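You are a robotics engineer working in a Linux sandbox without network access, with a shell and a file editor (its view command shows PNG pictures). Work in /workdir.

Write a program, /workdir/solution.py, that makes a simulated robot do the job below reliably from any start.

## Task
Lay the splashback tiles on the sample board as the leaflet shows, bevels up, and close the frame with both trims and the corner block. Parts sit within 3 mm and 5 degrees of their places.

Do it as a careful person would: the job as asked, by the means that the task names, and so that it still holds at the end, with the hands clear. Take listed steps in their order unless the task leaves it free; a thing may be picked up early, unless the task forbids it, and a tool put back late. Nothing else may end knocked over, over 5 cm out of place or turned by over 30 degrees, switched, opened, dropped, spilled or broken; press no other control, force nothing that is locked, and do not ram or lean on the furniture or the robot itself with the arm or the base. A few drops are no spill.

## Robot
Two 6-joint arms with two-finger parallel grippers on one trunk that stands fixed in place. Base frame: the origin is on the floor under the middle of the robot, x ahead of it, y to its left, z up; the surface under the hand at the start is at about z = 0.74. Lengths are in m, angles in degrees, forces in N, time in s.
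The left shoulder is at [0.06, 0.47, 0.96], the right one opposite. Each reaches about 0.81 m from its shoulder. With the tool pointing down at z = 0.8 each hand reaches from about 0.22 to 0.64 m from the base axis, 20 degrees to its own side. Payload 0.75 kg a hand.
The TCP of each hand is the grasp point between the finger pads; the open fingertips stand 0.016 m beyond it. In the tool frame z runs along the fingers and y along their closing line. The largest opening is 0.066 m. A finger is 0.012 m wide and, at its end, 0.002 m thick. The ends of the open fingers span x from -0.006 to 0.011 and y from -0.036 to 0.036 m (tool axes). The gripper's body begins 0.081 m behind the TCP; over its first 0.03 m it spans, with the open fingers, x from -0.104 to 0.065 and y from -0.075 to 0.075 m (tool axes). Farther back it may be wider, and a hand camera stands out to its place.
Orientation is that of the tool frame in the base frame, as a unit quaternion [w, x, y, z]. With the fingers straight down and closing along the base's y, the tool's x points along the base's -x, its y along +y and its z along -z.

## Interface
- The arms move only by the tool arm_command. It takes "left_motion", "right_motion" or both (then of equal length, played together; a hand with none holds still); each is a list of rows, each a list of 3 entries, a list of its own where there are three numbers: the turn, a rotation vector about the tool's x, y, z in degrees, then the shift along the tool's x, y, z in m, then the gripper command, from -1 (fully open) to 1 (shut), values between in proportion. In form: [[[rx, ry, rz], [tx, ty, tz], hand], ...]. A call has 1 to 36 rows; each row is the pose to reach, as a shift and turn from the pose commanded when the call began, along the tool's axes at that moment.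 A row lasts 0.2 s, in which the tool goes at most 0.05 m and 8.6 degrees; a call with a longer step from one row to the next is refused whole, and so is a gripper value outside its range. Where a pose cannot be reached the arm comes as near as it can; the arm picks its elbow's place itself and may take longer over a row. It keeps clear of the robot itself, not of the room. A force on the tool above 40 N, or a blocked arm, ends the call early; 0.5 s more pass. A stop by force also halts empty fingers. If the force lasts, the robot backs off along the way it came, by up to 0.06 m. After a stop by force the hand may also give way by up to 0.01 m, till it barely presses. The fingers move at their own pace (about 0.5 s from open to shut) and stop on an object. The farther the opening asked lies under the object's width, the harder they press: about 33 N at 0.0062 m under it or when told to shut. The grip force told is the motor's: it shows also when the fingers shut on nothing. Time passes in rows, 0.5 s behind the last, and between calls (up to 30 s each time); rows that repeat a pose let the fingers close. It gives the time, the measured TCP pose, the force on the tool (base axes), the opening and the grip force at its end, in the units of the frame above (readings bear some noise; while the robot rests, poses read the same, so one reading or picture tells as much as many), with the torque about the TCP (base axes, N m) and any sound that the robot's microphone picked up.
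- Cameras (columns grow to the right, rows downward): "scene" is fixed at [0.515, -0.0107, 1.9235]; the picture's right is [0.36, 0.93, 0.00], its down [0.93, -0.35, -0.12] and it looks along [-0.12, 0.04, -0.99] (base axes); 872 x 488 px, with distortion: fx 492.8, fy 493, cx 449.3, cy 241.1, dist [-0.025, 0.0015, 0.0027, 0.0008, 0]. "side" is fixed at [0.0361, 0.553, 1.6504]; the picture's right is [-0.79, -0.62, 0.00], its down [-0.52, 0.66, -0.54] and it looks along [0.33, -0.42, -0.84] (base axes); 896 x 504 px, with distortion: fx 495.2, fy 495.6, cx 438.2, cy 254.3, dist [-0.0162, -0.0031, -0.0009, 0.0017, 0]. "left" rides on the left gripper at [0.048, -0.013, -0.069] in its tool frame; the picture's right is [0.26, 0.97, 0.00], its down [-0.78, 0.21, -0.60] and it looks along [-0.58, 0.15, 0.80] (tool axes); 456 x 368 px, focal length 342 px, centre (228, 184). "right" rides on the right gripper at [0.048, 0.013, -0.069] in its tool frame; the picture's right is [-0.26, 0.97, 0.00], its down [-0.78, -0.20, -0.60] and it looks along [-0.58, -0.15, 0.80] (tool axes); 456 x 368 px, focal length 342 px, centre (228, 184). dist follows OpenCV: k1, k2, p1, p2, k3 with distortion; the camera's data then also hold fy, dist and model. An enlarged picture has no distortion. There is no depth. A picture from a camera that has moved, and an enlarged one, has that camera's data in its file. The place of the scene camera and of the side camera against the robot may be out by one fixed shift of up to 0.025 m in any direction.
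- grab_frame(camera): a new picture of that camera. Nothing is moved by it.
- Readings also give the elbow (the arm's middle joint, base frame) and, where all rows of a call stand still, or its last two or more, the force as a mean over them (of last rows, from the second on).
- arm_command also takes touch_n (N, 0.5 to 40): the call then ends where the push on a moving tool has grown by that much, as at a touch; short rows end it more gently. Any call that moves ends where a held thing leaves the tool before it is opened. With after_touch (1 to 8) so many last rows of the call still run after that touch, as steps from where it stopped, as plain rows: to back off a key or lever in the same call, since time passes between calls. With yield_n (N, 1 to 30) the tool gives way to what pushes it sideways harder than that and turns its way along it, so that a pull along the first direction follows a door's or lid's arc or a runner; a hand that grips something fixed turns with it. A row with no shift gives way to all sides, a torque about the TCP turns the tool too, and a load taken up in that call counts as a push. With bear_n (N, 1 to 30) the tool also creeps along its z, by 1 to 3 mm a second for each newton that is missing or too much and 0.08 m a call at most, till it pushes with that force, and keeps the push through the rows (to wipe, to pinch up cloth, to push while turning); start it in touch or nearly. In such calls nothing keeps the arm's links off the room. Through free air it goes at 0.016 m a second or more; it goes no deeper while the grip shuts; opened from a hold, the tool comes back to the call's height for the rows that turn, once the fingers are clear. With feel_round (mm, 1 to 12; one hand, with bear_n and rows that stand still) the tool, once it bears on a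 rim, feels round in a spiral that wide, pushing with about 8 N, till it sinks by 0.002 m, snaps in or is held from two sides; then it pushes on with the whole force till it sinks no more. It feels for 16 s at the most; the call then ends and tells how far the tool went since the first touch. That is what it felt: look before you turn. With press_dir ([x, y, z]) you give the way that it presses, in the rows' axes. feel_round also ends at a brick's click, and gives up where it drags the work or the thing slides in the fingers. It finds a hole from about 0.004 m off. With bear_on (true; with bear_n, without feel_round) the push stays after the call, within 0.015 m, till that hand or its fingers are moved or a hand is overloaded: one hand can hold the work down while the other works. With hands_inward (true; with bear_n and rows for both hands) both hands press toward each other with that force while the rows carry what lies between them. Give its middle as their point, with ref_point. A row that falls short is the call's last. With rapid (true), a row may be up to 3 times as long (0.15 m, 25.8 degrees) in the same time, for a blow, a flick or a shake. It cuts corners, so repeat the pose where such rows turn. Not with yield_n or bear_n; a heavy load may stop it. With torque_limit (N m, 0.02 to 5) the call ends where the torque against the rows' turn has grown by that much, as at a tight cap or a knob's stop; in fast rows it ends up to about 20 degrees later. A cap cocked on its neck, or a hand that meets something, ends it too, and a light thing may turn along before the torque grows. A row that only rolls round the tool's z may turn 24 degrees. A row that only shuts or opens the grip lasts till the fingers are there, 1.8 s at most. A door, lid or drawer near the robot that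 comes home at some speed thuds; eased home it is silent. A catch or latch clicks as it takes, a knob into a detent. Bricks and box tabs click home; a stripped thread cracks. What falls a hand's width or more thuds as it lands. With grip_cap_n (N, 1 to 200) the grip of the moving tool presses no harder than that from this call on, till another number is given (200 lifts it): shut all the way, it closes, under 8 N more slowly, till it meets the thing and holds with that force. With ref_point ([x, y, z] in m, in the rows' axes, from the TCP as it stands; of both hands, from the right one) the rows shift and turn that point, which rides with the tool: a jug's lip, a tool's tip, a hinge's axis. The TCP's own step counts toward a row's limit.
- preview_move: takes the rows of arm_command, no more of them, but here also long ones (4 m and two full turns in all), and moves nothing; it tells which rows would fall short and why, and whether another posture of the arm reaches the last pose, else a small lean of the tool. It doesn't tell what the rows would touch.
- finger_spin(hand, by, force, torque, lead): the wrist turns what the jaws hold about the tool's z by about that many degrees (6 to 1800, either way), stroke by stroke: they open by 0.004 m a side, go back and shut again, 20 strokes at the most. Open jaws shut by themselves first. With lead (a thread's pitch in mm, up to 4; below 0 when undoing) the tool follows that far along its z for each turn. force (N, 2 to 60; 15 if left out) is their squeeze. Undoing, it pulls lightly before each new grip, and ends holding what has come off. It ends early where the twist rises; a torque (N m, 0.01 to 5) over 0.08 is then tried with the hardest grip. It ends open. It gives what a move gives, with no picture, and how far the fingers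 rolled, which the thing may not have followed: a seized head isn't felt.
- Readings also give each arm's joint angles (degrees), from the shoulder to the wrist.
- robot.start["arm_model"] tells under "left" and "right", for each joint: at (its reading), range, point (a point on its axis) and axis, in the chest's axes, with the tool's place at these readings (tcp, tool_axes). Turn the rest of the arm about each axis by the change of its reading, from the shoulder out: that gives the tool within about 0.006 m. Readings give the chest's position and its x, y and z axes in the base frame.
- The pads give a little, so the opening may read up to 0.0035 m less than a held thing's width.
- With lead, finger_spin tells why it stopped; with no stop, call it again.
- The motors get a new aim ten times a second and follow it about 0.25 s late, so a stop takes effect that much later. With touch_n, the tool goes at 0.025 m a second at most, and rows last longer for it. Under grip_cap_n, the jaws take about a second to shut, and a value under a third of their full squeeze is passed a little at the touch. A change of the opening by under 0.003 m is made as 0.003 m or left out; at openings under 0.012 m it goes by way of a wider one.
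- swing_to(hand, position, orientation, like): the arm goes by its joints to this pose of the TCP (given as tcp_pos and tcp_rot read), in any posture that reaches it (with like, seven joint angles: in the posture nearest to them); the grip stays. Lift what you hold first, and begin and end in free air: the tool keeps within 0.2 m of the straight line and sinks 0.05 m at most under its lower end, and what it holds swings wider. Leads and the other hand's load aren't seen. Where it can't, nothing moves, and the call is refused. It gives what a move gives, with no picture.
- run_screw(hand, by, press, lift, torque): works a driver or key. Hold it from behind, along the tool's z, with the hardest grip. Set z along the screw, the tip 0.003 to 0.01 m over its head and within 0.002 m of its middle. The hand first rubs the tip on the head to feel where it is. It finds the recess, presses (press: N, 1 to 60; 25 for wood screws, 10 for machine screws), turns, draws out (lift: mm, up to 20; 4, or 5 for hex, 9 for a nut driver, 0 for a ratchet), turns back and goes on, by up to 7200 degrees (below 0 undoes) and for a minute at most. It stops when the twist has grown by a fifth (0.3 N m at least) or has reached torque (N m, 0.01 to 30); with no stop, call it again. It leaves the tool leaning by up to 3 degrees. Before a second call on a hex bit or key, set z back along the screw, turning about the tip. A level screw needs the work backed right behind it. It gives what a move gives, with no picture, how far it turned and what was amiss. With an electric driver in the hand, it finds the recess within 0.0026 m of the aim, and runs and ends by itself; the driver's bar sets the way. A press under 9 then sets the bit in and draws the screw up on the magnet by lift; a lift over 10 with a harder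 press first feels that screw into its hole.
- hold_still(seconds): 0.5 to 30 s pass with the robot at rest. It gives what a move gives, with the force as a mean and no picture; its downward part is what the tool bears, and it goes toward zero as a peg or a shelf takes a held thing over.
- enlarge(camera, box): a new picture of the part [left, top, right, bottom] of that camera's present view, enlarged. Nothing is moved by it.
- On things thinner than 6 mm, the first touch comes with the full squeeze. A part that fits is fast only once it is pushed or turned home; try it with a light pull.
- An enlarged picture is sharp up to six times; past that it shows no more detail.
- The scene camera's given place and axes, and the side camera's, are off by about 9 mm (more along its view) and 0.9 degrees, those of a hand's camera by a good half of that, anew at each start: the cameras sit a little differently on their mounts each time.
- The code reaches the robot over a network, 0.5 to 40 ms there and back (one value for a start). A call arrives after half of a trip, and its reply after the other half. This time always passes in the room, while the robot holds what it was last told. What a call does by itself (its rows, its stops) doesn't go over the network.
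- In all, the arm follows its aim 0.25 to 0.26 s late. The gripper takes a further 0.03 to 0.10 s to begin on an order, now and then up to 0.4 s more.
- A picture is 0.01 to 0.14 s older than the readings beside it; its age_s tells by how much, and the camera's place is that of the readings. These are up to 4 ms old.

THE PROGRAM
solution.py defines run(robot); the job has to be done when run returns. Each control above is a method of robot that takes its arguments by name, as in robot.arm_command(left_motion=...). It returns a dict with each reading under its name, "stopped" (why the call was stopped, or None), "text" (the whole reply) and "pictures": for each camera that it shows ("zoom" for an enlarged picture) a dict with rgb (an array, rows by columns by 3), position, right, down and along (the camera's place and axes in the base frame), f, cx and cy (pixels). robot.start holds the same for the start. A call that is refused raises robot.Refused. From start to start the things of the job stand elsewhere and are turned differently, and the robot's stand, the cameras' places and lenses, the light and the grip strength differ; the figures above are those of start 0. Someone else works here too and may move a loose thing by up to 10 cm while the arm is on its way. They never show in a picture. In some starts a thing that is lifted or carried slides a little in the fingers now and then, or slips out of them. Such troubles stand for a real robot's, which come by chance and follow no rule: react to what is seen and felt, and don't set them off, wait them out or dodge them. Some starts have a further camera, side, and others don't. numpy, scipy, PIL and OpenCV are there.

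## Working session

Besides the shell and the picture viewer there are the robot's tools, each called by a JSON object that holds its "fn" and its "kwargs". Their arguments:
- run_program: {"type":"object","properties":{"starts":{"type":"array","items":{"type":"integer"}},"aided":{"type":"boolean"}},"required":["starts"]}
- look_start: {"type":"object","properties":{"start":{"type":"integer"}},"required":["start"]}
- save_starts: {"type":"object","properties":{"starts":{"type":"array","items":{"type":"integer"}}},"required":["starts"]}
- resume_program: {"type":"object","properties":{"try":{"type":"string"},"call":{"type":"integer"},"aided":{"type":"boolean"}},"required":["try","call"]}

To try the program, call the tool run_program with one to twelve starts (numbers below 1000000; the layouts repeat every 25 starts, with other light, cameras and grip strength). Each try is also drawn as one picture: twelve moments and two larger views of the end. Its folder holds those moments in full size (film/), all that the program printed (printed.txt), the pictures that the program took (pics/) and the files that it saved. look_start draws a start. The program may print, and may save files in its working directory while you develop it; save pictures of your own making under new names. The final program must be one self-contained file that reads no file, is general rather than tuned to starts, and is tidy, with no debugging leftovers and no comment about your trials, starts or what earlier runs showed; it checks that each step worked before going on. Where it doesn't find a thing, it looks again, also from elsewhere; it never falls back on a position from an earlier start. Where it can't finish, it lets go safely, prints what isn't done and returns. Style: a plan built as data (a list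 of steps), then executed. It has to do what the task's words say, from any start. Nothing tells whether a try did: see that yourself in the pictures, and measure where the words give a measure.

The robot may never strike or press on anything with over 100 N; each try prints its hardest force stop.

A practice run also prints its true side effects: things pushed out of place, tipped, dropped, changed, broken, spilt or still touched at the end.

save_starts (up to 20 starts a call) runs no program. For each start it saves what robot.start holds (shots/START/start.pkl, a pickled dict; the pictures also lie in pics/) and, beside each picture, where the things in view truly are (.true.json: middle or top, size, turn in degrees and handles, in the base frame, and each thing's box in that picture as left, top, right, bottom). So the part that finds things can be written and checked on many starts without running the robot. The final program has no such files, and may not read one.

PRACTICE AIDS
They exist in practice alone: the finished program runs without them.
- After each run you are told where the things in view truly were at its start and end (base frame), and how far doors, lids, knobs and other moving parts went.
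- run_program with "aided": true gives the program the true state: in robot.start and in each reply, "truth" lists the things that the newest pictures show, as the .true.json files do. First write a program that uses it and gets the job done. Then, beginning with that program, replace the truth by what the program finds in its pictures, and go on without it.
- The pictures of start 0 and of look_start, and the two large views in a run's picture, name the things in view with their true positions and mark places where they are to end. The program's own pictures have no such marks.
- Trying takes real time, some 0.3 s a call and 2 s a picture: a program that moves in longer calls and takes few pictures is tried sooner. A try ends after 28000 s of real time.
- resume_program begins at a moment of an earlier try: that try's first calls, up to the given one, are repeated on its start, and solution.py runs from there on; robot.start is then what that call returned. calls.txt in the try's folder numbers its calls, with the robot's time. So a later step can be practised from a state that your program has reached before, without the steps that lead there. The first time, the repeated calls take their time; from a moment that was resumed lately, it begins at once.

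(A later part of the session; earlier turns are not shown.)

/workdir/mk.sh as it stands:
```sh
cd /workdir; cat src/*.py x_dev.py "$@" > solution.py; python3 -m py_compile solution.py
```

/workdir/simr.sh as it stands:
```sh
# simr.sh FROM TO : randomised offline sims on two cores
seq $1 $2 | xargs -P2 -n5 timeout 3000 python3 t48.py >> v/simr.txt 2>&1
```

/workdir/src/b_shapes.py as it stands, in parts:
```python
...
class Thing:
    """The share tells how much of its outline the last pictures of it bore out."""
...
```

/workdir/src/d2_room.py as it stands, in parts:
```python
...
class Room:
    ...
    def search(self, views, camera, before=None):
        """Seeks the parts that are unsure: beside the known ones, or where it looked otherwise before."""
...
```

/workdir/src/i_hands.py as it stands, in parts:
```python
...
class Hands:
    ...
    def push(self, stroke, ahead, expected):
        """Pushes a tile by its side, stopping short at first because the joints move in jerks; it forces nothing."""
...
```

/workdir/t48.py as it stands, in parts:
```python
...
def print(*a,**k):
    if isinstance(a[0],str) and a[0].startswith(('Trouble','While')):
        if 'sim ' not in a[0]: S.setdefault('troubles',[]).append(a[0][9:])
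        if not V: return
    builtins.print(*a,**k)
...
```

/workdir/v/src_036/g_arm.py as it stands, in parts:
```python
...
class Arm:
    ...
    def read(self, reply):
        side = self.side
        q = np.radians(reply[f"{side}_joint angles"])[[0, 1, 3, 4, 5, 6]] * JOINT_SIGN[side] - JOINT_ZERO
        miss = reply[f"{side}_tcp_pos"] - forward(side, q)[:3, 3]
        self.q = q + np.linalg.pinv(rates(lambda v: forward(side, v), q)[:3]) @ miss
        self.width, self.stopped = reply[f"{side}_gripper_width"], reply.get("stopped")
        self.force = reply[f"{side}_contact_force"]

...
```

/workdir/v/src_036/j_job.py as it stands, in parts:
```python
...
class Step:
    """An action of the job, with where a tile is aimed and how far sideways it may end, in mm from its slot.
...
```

```bash
cd /workdir && python3 - <<'EOF'
import glob,re,numpy as np
from collections import defaultdict
D=defaultdict(list)
for f in sorted(glob.glob('runs/03[0-6]*/trace.txt')):
    L=open(f).read().split('\n')
    for i,l in enumerate(L):
        if re.search(r' PUT',l):
            k=next((x for x in L[i+1:i+6] if 'look#' in x),None)
            if not k or ' True ' not in k: continue
            m=re.search(r'\] (\w+ \w+) \[.*vs guess \[([^\]]*)\]',k)
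            v=np.array(m[2].split(),float); D[m[1]].append((np.hypot(*v[:2]),v[2],np.hypot(*v[3:5]),f[5:8]+f[14:-10],re.search(r'look#(\d+)',k)[1]))
np.set_printoptions(precision=1,suppress=True)
for k,r in D.items():
    a=np.array([x[:3] for x in r])
    print(k,len(a),'level',np.percentile(a[:,0],[50,90,99]),'z',np.percentile(a[:,1],[1,10,50,90,99]),'tilt',np.percentile(a[:,2],[50,90,99]))
    print('    ',[(round(float(x[0]),1),float(x[1]),round(float(x[2]),1),x[3],x[4]) for x in r if abs(x[1])>1.6 or x[0]>3.5][:14])
EOF
```

```text
black tile 301 level [0.9 2.  4.4] z [-4.2 -0.8 -0.2  0.4  2.4] tilt [0.3 0.9 3.6]
     [(0.8, -4.6, 1.7, '030114', '25'), (3.2, 2.0, 1.3, '032113', '126'), (3.8, 2.9, 0.2, '033120', '97'), (3.5, 1.2, 0.4, '034134', '143'), (1.5, -3.4, 3.4, '034135', '36'), (7.6, 0.3, 0.1, '034135', '47'), (1.5, 2.0, 0.2, '034135', '55'), (3.6, 0.8, 1.1, '034135', '196'), (1.1, -6.8, 8.9, '034141', '30'), (3.0, 2.5, 0.2, '035173', '139'), (8.9, -4.2, 4.0, '036179', '24'), (1.9, -2.2, 0.8, '036179', '171'), (0.5, 2.4, 0.2, '036188', '35'), (1.4, -2.6, 0.6, '036189', '32')]
half tile 211 level [0.8 2.  6.1] z [-2.3 -0.7 -0.1  0.7  1.6] tilt [0.3 1.2 4.8]
     [(10.6, -0.3, 1.2, '030118', '56'), (6.2, 1.1, 4.7, '030118', '157'), (1.1, 1.7, 0.4, '033120', '80'), (5.0, 0.7, 4.8, '034132', '126'), (1.5, -2.5, 1.7, '034135', '99'), (2.1, -2.3, 2.7, '034135', '125'), (1.1, -2.3, 1.3, '034135', '219'), (1.2, -3.3, 0.4, '036179', '191'), (0.7, -1.7, 2.7, '036186', '66'), (2.1, 2.7, 0.7, '036188', '50'), (6.8, 1.6, 5.3, '036189', '56')]
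grey tile 191 level [0.9 2.  3.1] z [-3.7 -0.9 -0.2  0.4  1.2] tilt [0.3 0.9 3.2]
     [(2.2, -5.1, 2.2, '033124', '70'), (4.5, -0.5, 0.4, '034127', '61'), (3.5, 0.4, 0.4, '034132', '149'), (0.2, -4.4, 0.7, '034141', '183'), (1.8, -2.8, 1.3, '034141', '186'), (2.2, -1.8, 3.6, '035135', '85'), (0.5, -3.6, 0.9, '035135', '196'), (1.4, -1.9, 0.4, '036179', '107'), (0.2, 1.7, 1.6, '036188', '165')]
green tile 46 level [0.6 1.6 3.1] z [-3.2 -0.5  0.1  1.2  1.8] tilt [0.2 0.6 0.8]
     [(0.8, 1.9, 0.3, '033120', '104'), (0.8, -5.2, 0.7, '036179', '159')]
corner block 43 level [0.5 1.4 3.2] z [-2.7 -1.4  0.2  1.   1.3] tilt [0.2 0.6 5.9]
     [(0.5, -1.7, 0.4, '033106', '286'), (4.1, -3.4, 9.5, '033129', '195')]
long trim 52 level [0.5 1.1 3.3] z [-2.5 -1.3 -0.5  0.4  2.3] tilt [0.4 1.  2.2]
     [(0.6, -1.7, 0.2, '030114', '196'), (0.1, -1.7, 0.5, '032128', '231'), (0.5, -2.4, 0.3, '035134', '276'), (1.2, 3.7, 2.3, '035162', '243'), (1.0, -2.6, 0.2, '036192', '253'), (5.0, 0.0, 1.3, '036193', '228')]
short trim 43 level [0.6 1.9 4.9] z [-2.  -1.6 -0.6  0.4  0.8] tilt [0.3 0.9 1. ]
     [(0.1, -2.0, 0.9, '032113', '245'), (3.1, -2.0, 0.2, '032128', '240'), (6.2, -1.8, 0.6, '035134', '286'), (3.0, -1.8, 0.1, '036192', '277')]
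```

```bash
cd /workdir && bash mk.sh && : > v/simr.txt && timeout 500 bash simr.sh 510 515; cut -c1-110 v/simr.txt
```

```text
510 OK t 34 {calls: 499, head: 17, carry: 18, moved: 4, maxcost: 4.8, push: 23, pushcost: 1.6, relay: 5, offvi
515 OK t 39 {calls: 444, head: 9, carry: 18, maxcost: 4.8, push: 22, pushcost: 1.3, relay: 2, offview: [(half 
511 OK t 24 {calls: 453, head: 20, carry: 19, moved: 2, offview: [(black tile, [23.0, -169.0]), (half tile, [-
512 OK t 36 {calls: 414, head: -17, carry: 17, maxcost: 4.3, push: 17, pushcost: 1.4, offview: [(half tile, [-
513 OK t 22 {calls: 398, head: 6, carry: 18, maxcost: 2.0, push: 15, pushcost: 1.5, relay: 3, slips: 2}
514 OK t 18 {calls: 392, head: 4, carry: 17, maxcost: 2.7, push: 17, pushcost: 1.5, offview: [(half tile, [23.
```

{"fn": "run_program", "kwargs": {"starts": [188,199,175,176,177,178,180,181]}}

```text
start 188: the program ran to its end; ended at 2305 s after 1411 calls; force stops 1, the hardest at 40 N; side effects: panel corner is still touched; picture: runs/037_start188/film.png
truly, at the start (base frame, m): black tile middle [0.294, 0.477, 0.745], turned 172.0 degrees; black tile middle [0.427, 0.36, 0.745], turned 39.0 degrees; black tile middle [0.311, -0.163, 0.745], turned -159.0 degrees; grey half tile middle [0.382, -0.4, 0.745], turned -90.0 degrees; grey tile middle [0.299, 0.34, 0.745], turned -88.0 degrees; grey tile middle [0.458, 0.508, 0.745], turned -90.0 degrees; grey half tile middle [0.516, -0.143, 0.745], turned -80.0 degrees; black tile middle [0.544, 0.394, 0.745], turned -113.0 degrees; green tile middle [0.347, -0.277, 0.745], turned -102.0 degrees; black tile middle [0.657, 0.425, 0.745], turned 128.0 degrees; grey half tile middle [0.416, -0.14, 0.745], turned -9.0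 degrees; grey tile middle [0.391, 0.519, 0.745], turned -90.0 degrees; grey tile middle [0.552, 0.577, 0.745], turned -68.0 degrees; grey half tile middle [0.636, -0.175, 0.745], turned -86.0 degrees; short oak trim middle [0.617, -0.333, 0.747], turned -32.0 degrees; long oak trim middle [0.299, 0.044, 0.747], turned 106.0 degrees
truly, at the end (base frame, m): black tile middle [0.442, 0.003, 0.757], turned -90.0 degrees; black tile middle [0.441, 0.2, 0.757], turned 90.0 degrees; black tile middle [0.54, 0.003, 0.757], turned 90.0 degrees; grey half tile middle [0.391, 0.224, 0.757], turned 0.0 degrees; grey tile middle [0.392, 0.052, 0.757], turned -90.0 degrees; grey tile middle [0.491, 0.052, 0.757], turned 90.0 degrees; grey half tile middle [0.491, -0.022, 0.757], turned 0.0 degrees; black tile middle [0.54, 0.2, 0.757], turned -90.0 degrees; green tile middle [0.441, 0.101, 0.757], turned 90.0 degrees; black tile middle [0.54, 0.101, 0.757], turned 90.0 degrees; grey half tile middle [0.491, 0.224, 0.757], turned 0.0 degrees; grey tile middle [0.392, 0.151, 0.757], turned 90.0 degrees; grey tile middle [0.49, 0.151, 0.757], turned -90.0 degrees; grey half tile middle [0.393, -0.022, 0.757], turned -90.0 degrees; short oak trim middle [0.617, -0.333, 0.747], turned -32.0 degrees; long oak trim middle [0.294, 0.04, 0.747], turned 104.0 degrees
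[603 s, call 377] Trouble: the black tile cannot be set down as it is held.
[1263 s, call 805] Trouble: the corner block does not lie well in the fingers.
[1506 s, call 990] Trouble: the corner block does not go down.
[1632 s, call 1027] Trouble: the corner block does not lie well in the fingers.
[1666 s, call 1052] Trouble: the corner block does not lie well in the fingers.
[1969 s, call 1242] Trouble: the corner block cannot be set down as it is held.
[1981 s, call 1247] While letting go: the right arm was stopped: stopped in row 2 (right hand): the force on the tool passed its limit at 40 N (the readings are from after the stop); the commanded pose is now the measured one.
[2024 s, call 1262] Trouble: the corner block is not where it should be.
[2305 s, call 1411] Trouble: the corner block does not go down.
dev abort
cpu 382 s

start 199: the program ran to its end; ended at 1392 s after 902 calls; force stops 0; side effects: none; picture: runs/037_start199/film.png
truly, at the start (base frame, m): black tile middle [0.318, 0.474, 0.745], turned 96.0 degrees; black tile middle [0.401, 0.203, 0.745], turned -89.0 degrees; black tile middle [0.31, -0.211, 0.745], turned 98.0 degrees; grey half tile middle [0.405, -0.28, 0.745], turned -158.0 degrees; grey tile middle [0.294, 0.262, 0.745], turned 26.0 degrees; grey tile middle [0.482, 0.37, 0.745], turned -79.0 degrees; grey half tile middle [0.646, -0.395, 0.745], turned -149.0 degrees; black tile middle [0.724, 0.327, 0.745], turned -74.0 degrees; green tile middle [0.336, -0.506, 0.745], turned 109.0 degrees; black tile middle [0.613, 0.32, 0.745], turned -71.0 degrees; grey half tile middle [0.518, -0.3, 0.745], turned 132.0 degrees; grey tile middle [0.398, 0.413, 0.745], turned 82.0 degrees; grey tile middle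 [0.484, 0.227, 0.745], turned -70.0 degrees; grey half tile middle [0.459, -0.395, 0.745], turned 117.0 degrees; short oak trim middle [0.569, -0.479, 0.747], turned 166.0 degrees; long oak trim middle [0.285, 0.013, 0.747], turned 80.0 degrees
truly, at the end (base frame, m): black tile middle [0.442, 0.05, 0.757], turned 90.0 degrees; black tile middle [0.54, -0.149, 0.757], turned -90.0 degrees; black tile middle [0.54, -0.049, 0.757], turned -90.0 degrees; grey half tile middle [0.392, -0.172, 0.757], turned -179.0 degrees; grey tile middle [0.391, -0.098, 0.757], turned 91.0 degrees; grey tile middle [0.49, -0.099, 0.757], turned 90.0 degrees; grey half tile middle [0.391, 0.075, 0.757], turned -180.0 degrees; black tile middle [0.441, -0.148, 0.757], turned -90.0 degrees; green tile middle [0.441, -0.049, 0.757], turned -90.0 degrees; black tile middle [0.54, 0.05, 0.757], turned -90.0 degrees; grey half tile middle [0.491, 0.074, 0.757], turned -90.0 degrees; grey tile middle [0.392, 0.001, 0.757], turned 90.0 degrees; grey tile middle [0.491, 0.0, 0.757], turned -90.0 degrees; grey half tile middle [0.491, -0.173, 0.757], turned 90.0 degrees; short oak trim middle [0.466, -0.207, 0.759], turned -180.0 degrees; long oak trim middle [0.357, -0.05, 0.759], turned 90.0 degrees
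[429 s, call 266] Trouble: the left arm was stopped: stopped in row 6 (left hand): the held thing left the tool; the commanded pose is now the measured one.
[771 s, call 478] Trouble: the black tile cannot be set down as it is held.
[1392 s, call 902] All tiles are laid and the frame is closed.
cpu 134 s

start 175: the program ran to its end; ended at 1430 s after 932 calls; force stops 0; side effects: none; picture: runs/037_start175/film.png
truly, at the start (base frame, m): black tile middle [0.401, 0.487, 0.745], turned 167.0 degrees; black tile middle [0.432, 0.247, 0.745], turned 84.0 degrees; black tile middle [0.524, -0.291, 0.745], turned -160.0 degrees; grey half tile middle [0.411, -0.275, 0.745], turned -2.0 degrees; grey tile middle [0.325, 0.184, 0.745], turned -111.0 degrees; grey tile middle [0.535, 0.343, 0.745], turned -84.0 degrees; grey half tile middle [0.418, -0.362, 0.745], turned -116.0 degrees; black tile middle [0.649, 0.209, 0.745], turned 28.0 degrees; green tile middle [0.415, -0.502, 0.745], turned -83.0 degrees; black tile middle [0.635, 0.336, 0.745], turned 125.0 degrees; grey half tile middle [0.336, -0.31, 0.745], turned -144.0 degrees; grey tile middle [0.428, 0.36, 0.745], turned 3.0 degrees; grey tile middle [0.541, 0.201, 0.745], turned -99.0 degrees; grey half tile middle [0.677, -0.339, 0.745], turned -143.0 degrees; short oak trim middle [0.61, -0.38, 0.747], turned -90.0 degrees; long oak trim middle [0.308, -0.065, 0.747], turned -89.0 degrees
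truly, at the end (base frame, m): black tile middle [0.492, 0.05, 0.757], turned -90.0 degrees; black tile middle [0.59, -0.148, 0.757], turned 90.0 degrees; black tile middle [0.59, -0.05, 0.757], turned 90.0 degrees; grey half tile middle [0.541, 0.074, 0.757], turned -180.0 degrees; grey tile middle [0.541, -0.099, 0.757], turned -90.0 degrees; grey tile middle [0.443, -0.001, 0.757], turned -90.0 degrees; grey half tile middle [0.541, -0.174, 0.757], turned 0.0 degrees; black tile middle [0.491, -0.149, 0.757], turned -90.0 degrees; green tile middle [0.492, -0.05, 0.757], turned 90.0 degrees; black tile middle [0.59, 0.05, 0.757], turned 90.0 degrees; grey half tile middle [0.443, 0.074, 0.757], turned 0.0 degrees; grey tile middle [0.442, -0.1, 0.757], turned 90.0 degrees; grey tile middle [0.541, 0.0, 0.757], turned -90.0 degrees; grey half tile middle [0.442, -0.174, 0.757], turned 180.0 degrees; short oak trim middle [0.515, -0.207, 0.759], turned -180.0 degrees; long oak trim middle [0.407, -0.05, 0.759], turned -90.0 degrees
[1430 s, call 932] All tiles are laid and the frame is closed.
cpu 138 s

start 176: the program ran to its end; ended at 1456 s after 951 calls; force stops 0; side effects: none; picture: runs/037_start176/film.png
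truly, at the start (base frame, m): black tile middle [0.339, 0.401, 0.745], turned -48.0 degrees; black tile middle [0.44, 0.215, 0.745], turned -89.0 degrees; black tile middle [0.364, -0.449, 0.745], turned 139.0 degrees; grey half tile middle [0.666, -0.305, 0.745], turned -71.0 degrees; grey tile middle [0.353, 0.216, 0.745], turned -108.0 degrees; grey tile middle [0.514, 0.363, 0.745], turned -85.0 degrees; grey half tile middle [0.509, -0.355, 0.745], turned -20.0 degrees; black tile middle [0.733, 0.282, 0.745], turned -78.0 degrees; green tile middle [0.525, -0.52, 0.745], turned 110.0 degrees; black tile middle [0.628, 0.353, 0.745], turned 18.0 degrees; grey half tile middle [0.488, -0.257, 0.745], turned -82.0 degrees; grey tile middle [0.431, 0.367, 0.745], turned -91.0 degrees; grey tile middle [0.544, 0.206, 0.745], turned -17.0 degrees; grey half tile middle [0.741, -0.407, 0.745], turned 144.0 degrees; short oak trim middle [0.6, -0.393, 0.747], turned -91.0 degrees; long oak trim middle [0.368, -0.163, 0.747], turned -76.0 degrees
truly, at the end (base frame, m): black tile middle [0.59, 0.05, 0.757], turned 90.0 degrees; black tile middle [0.59, -0.148, 0.757], turned -90.0 degrees; black tile middle [0.59, -0.049, 0.757], turned 90.0 degrees; grey half tile middle [0.44, 0.074, 0.757], turned -90.0 degrees; grey tile middle [0.442, -0.1, 0.757], turned 90.0 degrees; grey tile middle [0.541, 0.001, 0.757], turned -90.0 degrees; grey half tile middle [0.541, -0.172, 0.757], turned 0.0 degrees; black tile middle [0.491, -0.149, 0.757], turned -90.0 degrees; green tile middle [0.491, -0.049, 0.757], turned -89.0 degrees; black tile middle [0.491, 0.049, 0.757], turned -89.0 degrees; grey half tile middle [0.541, 0.074, 0.757], turned 90.0 degrees; grey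 tile middle [0.541, -0.098, 0.757], turned -90.0 degrees; grey tile middle [0.441, -0.001, 0.757], turned -89.0 degrees; grey half tile middle [0.441, -0.174, 0.757], turned 180.0 degrees; short oak trim middle [0.515, -0.207, 0.759], turned 180.0 degrees; long oak trim middle [0.408, -0.05, 0.759], turned -90.0 degrees
[287 s, call 172] Trouble: the right arm was stopped: stopped in row 11 (right hand): the held thing left the tool; the commanded pose is now the measured one.
[377 s, call 249] Trouble: the right arm was stopped: stopped in row 7 (right hand): the held thing left the tool; the commanded pose is now the measured one.
[1456 s, call 951] All tiles are laid and the frame is closed.
cpu 157 s

start 177: the program ran to its end; ended at 1384 s after 898 calls; force stops 0; side effects: none; picture: runs/037_start177/film.png
truly, at the start (base frame, m): black tile middle [0.356, 0.377, 0.745], turned -129.0 degrees; black tile middle [0.446, 0.136, 0.745], turned -84.0 degrees; black tile middle [0.336, -0.359, 0.745], turned 106.0 degrees; grey half tile middle [0.581, -0.394, 0.745], turned -9.0 degrees; grey tile middle [0.344, 0.119, 0.745], turned -95.0 degrees; grey tile middle [0.542, 0.317, 0.745], turned -90.0 degrees; grey half tile middle [0.715, -0.422, 0.745], turned -109.0 degrees; black tile middle [0.681, 0.153, 0.745], turned 129.0 degrees; green tile middle [0.377, -0.502, 0.745], turned -82.0 degrees; black tile middle [0.735, 0.311, 0.745], turned -172.0 degrees; grey half tile middle [0.422, -0.352, 0.745], turned -164.0 degrees; grey tile middle [0.459, 0.294, 0.745], turned -92.0 degrees; grey tile middle [0.557, 0.124, 0.745], turned -59.0 degrees; grey half tile middle [0.477, -0.429, 0.745], turned -83.0 degrees; short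 oak trim middle [0.429, -0.607, 0.747], turned -177.0 degrees; long oak trim middle [0.33, -0.128, 0.747], turned 96.0 degrees
truly, at the end (base frame, m): black tile middle [0.59, -0.249, 0.757], turned 90.0 degrees; black tile middle [0.59, -0.149, 0.757], turned -90.0 degrees; black tile middle [0.59, -0.05, 0.757], turned -90.0 degrees; grey half tile middle [0.541, -0.025, 0.757], turned 0.0 degrees; grey tile middle [0.541, -0.099, 0.757], turned -90.0 degrees; grey tile middle [0.54, -0.199, 0.757], turned -90.0 degrees; grey half tile middle [0.442, -0.273, 0.757], turned -90.0 degrees; black tile middle [0.491, -0.249, 0.757], turned 90.0 degrees; green tile middle [0.491, -0.149, 0.757], turned -90.0 degrees; black tile middle [0.491, -0.05, 0.757], turned 91.0 degrees; grey half tile middle [0.441, -0.025, 0.757], turned 90.0 degrees; grey tile middle [0.442, -0.099, 0.757], turned -90.0 degrees; grey tile middle [0.441, -0.199, 0.757], turned -90.0 degrees; grey half tile middle [0.541, -0.273, 0.757], turned 0.0 degrees; short oak trim middle [0.515, -0.307, 0.759], turned -180.0 degrees; long oak trim middle [0.408, -0.15, 0.759], turned 90.0 degrees
[1384 s, call 898] All tiles are laid and the frame is closed.
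cpu 115 s

start 178: the program ran to its end; ended at 1915 s after 1247 calls; force stops 0; side effects: none; picture: runs/037_start178/film.png
truly, at the start (base frame, m): black tile middle [0.384, 0.435, 0.745], turned 125.0 degrees; black tile middle [0.73, 0.39, 0.745], turned -86.0 degrees; black tile middle [0.406, -0.299, 0.745], turned -143.0 degrees; grey half tile middle [0.396, -0.506, 0.745], turned -25.0 degrees; grey tile middle [0.396, 0.285, 0.745], turned -84.0 degrees; grey tile middle [0.497, 0.199, 0.745], turned -60.0 degrees; grey half tile middle [0.596, -0.344, 0.745], turned 11.0 degrees; black tile middle [0.68, 0.244, 0.745], turned -38.0 degrees; green tile middle [0.5, -0.547, 0.745], turned 25.0 degrees; black tile middle [0.617, 0.401, 0.745], turned 115.0 degrees; grey half tile middle [0.481, -0.405, 0.745], turned 97.0 degrees; grey tile middle [0.501, 0.339, 0.745], turned -100.0 degrees; grey tile middle [0.497, 0.438, 0.745], turned 2.0 degrees; grey half tile middle [0.58, -0.436, 0.745], turned 50.0 degrees; short oak trim middle [0.719, -0.406, 0.747], turned 50.0 degrees; long oak trim middle [0.387, -0.058, 0.747], turned -85.0 degrees
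truly, at the end (base frame, m): black tile middle [0.542, 0.05, 0.757], turned -90.0 degrees; black tile middle [0.542, -0.149, 0.757], turned -90.0 degrees; black tile middle [0.64, -0.049, 0.757], turned 90.0 degrees; grey half tile middle [0.492, -0.173, 0.757], turned 1.0 degrees; grey tile middle [0.492, 0.0, 0.757], turned 91.0 degrees; grey tile middle [0.591, -0.099, 0.757], turned -90.0 degrees; grey half tile middle [0.591, 0.074, 0.757], turned 0.0 degrees; black tile middle [0.64, -0.149, 0.757], turned -90.0 degrees; green tile middle [0.542, -0.049, 0.757], turned -90.0 degrees; black tile middle [0.64, 0.049, 0.757], turned 90.0 degrees; grey half tile middle [0.493, 0.074, 0.757], turned -1.0 degrees; grey tile middle [0.591, 0.0, 0.757], turned 90.0 degrees; grey tile middle [0.492, -0.1, 0.757], turned 91.0 degrees; grey half tile middle [0.591, -0.173, 0.757], turned 90.0 degrees; short oak trim middle [0.565, -0.207, 0.759], turned 0.0 degrees; long oak trim middle [0.457, -0.05, 0.759], turned 90.0 degrees
[564 s, call 348] Trouble: the left arm was stopped: stopped in row 6 (left hand): the held thing left the tool; the commanded pose is now the measured one.
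[1032 s, call 640] Trouble: the left arm was stopped: stopped in row 12 (left hand): the held thing left the tool; the commanded pose is now the measured one.
[1915 s, call 1247] All tiles are laid and the frame is closed.
cpu 173 s

start 180: the program ran to its end; ended at 1225 s after 827 calls; force stops 0; side effects: none; picture: runs/037_start180/film.png
truly, at the start (base frame, m): black tile middle [0.302, 0.31, 0.745], turned -3.0 degrees; black tile middle [0.38, 0.182, 0.745], turned -87.0 degrees; black tile middle [0.391, -0.38, 0.745], turned 80.0 degrees; grey half tile middle [0.378, -0.275, 0.745], turned 143.0 degrees; grey tile middle [0.285, 0.185, 0.745], turned 117.0 degrees; grey tile middle [0.452, 0.378, 0.745], turned -91.0 degrees; grey half tile middle [0.639, -0.275, 0.745], turned 169.0 degrees; black tile middle [0.576, 0.26, 0.745], turned -170.0 degrees; green tile middle [0.278, -0.575, 0.745], turned 69.0 degrees; black tile middle [0.602, 0.406, 0.745], turned 95.0 degrees; grey half tile middle [0.381, -0.497, 0.745], turned -154.0 degrees; grey tile middle [0.315, 0.456, 0.745], turned 162.0 degrees; grey tile middle [0.461, 0.23, 0.745], turned -98.0 degrees; grey half tile middle [0.516, -0.492, 0.745], turned 24.0 degrees; short oak trim middle [0.56, -0.372, 0.747], turned 178.0 degrees; long oak trim middle [0.272, -0.102, 0.747], turned -95.0 degrees
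truly, at the end (base frame, m): black tile middle [0.441, -0.147, 0.757], turned 90.0 degrees; black tile middle [0.441, 0.05, 0.757], turned -90.0 degrees; black tile middle [0.54, -0.049, 0.757], turned -90.0 degrees; grey half tile middle [0.391, 0.074, 0.757], turned -90.0 degrees; grey tile middle [0.392, 0.0, 0.757], turned 90.0 degrees; grey tile middle [0.49, -0.099, 0.757], turned -90.0 degrees; grey half tile middle [0.49, 0.074, 0.757], turned -180.0 degrees; black tile middle [0.54, -0.149, 0.757], turned 90.0 degrees; green tile middle [0.441, -0.049, 0.757], turned -90.0 degrees; black tile middle [0.54, 0.05, 0.757], turned 90.0 degrees; grey half tile middle [0.392, -0.173, 0.757], turned 180.0 degrees; grey tile middle [0.392, -0.099, 0.757], turned -90.0 degrees; grey tile middle [0.491, 0.001, 0.757], turned -90.0 degrees; grey half tile middle [0.491, -0.173, 0.757], turned 90.0 degrees; short oak trim middle [0.465, -0.207, 0.759], turned 180.0 degrees; long oak trim middle [0.358, -0.05, 0.759], turned -90.0 degrees
[132 s, call 77] Trouble: the black tile is not where it should be.
[1225 s, call 827] All tiles are laid and the frame is closed.
cpu 111 s

start 181: the program ran to its end; ended at 1700 s after 1072 calls; force stops 0; side effects: none; picture: runs/037_start181/film.png
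truly, at the start (base frame, m): black tile middle [0.397, 0.467, 0.745], turned -79.0 degrees; black tile middle [0.498, 0.273, 0.745], turned -92.0 degrees; black tile middle [0.395, -0.232, 0.745], turned -81.0 degrees; grey half tile middle [0.475, -0.248, 0.745], turned -92.0 degrees; grey tile middle [0.405, 0.283, 0.745], turned 178.0 degrees; grey tile middle [0.575, 0.4, 0.745], turned -88.0 degrees; grey half tile middle [0.486, -0.419, 0.745], turned 99.0 degrees; black tile middle [0.728, 0.326, 0.745], turned -119.0 degrees; green tile middle [0.577, -0.351, 0.745], turned 66.0 degrees; black tile middle [0.77, 0.456, 0.745], turned 106.0 degrees; grey half tile middle [0.585, -0.542, 0.745], turned 167.0 degrees; grey tile middle [0.501, 0.531, 0.745], turned 41.0 degrees; grey tile middle [0.612, 0.234, 0.745], turned 84.0 degrees; grey half tile middle [0.547, -0.224, 0.745], turned -12.0 degrees; short oak trim middle [0.774, -0.335, 0.747], turned 154.0 degrees; long oak trim middle [0.374, 0.06, 0.747], turned -103.0 degrees
truly, at the end (base frame, m): black tile middle [0.64, -0.098, 0.757], turned -90.0 degrees; black tile middle [0.64, 0.1, 0.757], turned -90.0 degrees; black tile middle [0.64, 0.001, 0.757], turned 90.0 degrees; grey half tile middle [0.492, 0.125, 0.757], turned 0.0 degrees; grey tile middle [0.492, 0.05, 0.757], turned 90.0 degrees; grey tile middle [0.591, 0.05, 0.757], turned -90.0 degrees; grey half tile middle [0.491, -0.123, 0.757], turned 90.0 degrees; black tile middle [0.541, 0.1, 0.757], turned 90.0 degrees; green tile middle [0.541, 0.001, 0.757], turned 90.0 degrees; black tile middle [0.541, -0.098, 0.757], turned 90.0 degrees; grey half tile middle [0.59, 0.124, 0.757], turned -180.0 degrees; grey tile middle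 [0.492, -0.049, 0.757], turned 90.0 degrees; grey tile middle [0.591, -0.048, 0.757], turned 90.0 degrees; grey half tile middle [0.591, -0.123, 0.757], turned 0.0 degrees; short oak trim middle [0.565, -0.157, 0.759], turned -180.0 degrees; long oak trim middle [0.458, 0.001, 0.759], turned -90.0 degrees
[1142 s, call 683] Trouble: the right arm was stopped: stopped in row 7 (right hand): the held thing left the tool; the commanded pose is now the measured one.
[1331 s, call 807] Trouble: the left arm was stopped: stopped in row 10 (left hand): the held thing left the tool; the commanded pose is now the measured one.
[1700 s, call 1072] All tiles are laid and the frame is closed.
cpu 123 s
```

```bash
cd /workdir && ls && cat tr.sh && ls -d runs/* 2>/dev/null | tail -3; ls | head -100 | tr '\n' ' '
```

```text
__pycache__
dev_board0.py
devlib.py
e1.py
e2.py
e3.py
e4.py
e5.py
ed.py
lib0.py
mk.sh
mont.py
mont2.py
pics
runs
shots
show.py
simall.sh
simr.sh
sm.py
solution.py
src
start0
t1.py
t10.py
t11.py
t12.py
t13.py
t14.py
t15.py
t16.py
t17.py
t18.py
t19.py
t2.py
t20.py
t21.py
t22.py
t23.py
t24.py
t25.py
t26.py
t27.py
t28.py
t29.py
t3.py
t30.py
t31.py
t32.py
t33.py
t34.py
t35.py
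t36.py
t37.py
t38.py
t39.py
t4.py
t40.py
t41.py
t42.py
t43.py
t44.py
t45.py
t46.py
t47.py
t48.py
t49.py
t5.py
t50.py
t51.py
t52.py
t53.py
t54.py
t55.py
t56.py
t57.py
t58.py
t59.py
t6.py
t60.py
t61.py
t62.py
t63.py
t64.py
t65.py
t66.py
t67.py
t68.py
t69.py
t7.py
t70.py
t71.py
t72.py
t8.py
t9.py
thr.py
tr.sh
v
x1.py
x2.py
x3.py
x4.py
x_body.py
x_common.py
x_dev.py
x_drop.py
x_drop2.py
x_drop3.py
x_exp.py
x_pins.py
# tr.sh RUN [pattern] : filtered trace
grep -v "joints allow a turn about the tool's z of: \[[-0-9., ]*\]\"\]$" runs/$1*/trace.txt | grep -E "${2:-.}" | sed -E 's/ +/ /g; s/\[ /[/g; s/refuted $//; s/tool moved/tm/; s/ fits 1//' 
runs/037_start181
runs/037_start188
runs/037_start199
NOTES.md __pycache__ dev_board0.py devlib.py e1.py e2.py e3.py e4.py e5.py ed.py lib0.py mk.sh mont.py mont2.py pics runs shots show.py simall.sh simr.sh sm.py solution.py src start0 t1.py t10.py t11.py t12.py t13.py t14.py t15.py t16.py t17.py t18.py t19.py t2.py t20.py t21.py t22.py t23.py t24.py t25.py t26.py t27.py t28.py t29.py t3.py t30.py t31.py t32.py t33.py t34.py t35.py t36.py t37.py t38.py t39.py t4.py t40.py t41.py t42.py t43.py t44.py t45.py t46.py t47.py t48.py t49.py t5.py t50.py t51.py t52.py t53.py t54.py t55.py t56.py t57.py t58.py t59.py t6.py t60.py t61.py t62.py t63.py t64.py t65.py t66.py t67.py t68.py t69.py t7.py t70.py t71.py t72.py t8.py t9.py thr.py tr.sh v x1.py 
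```

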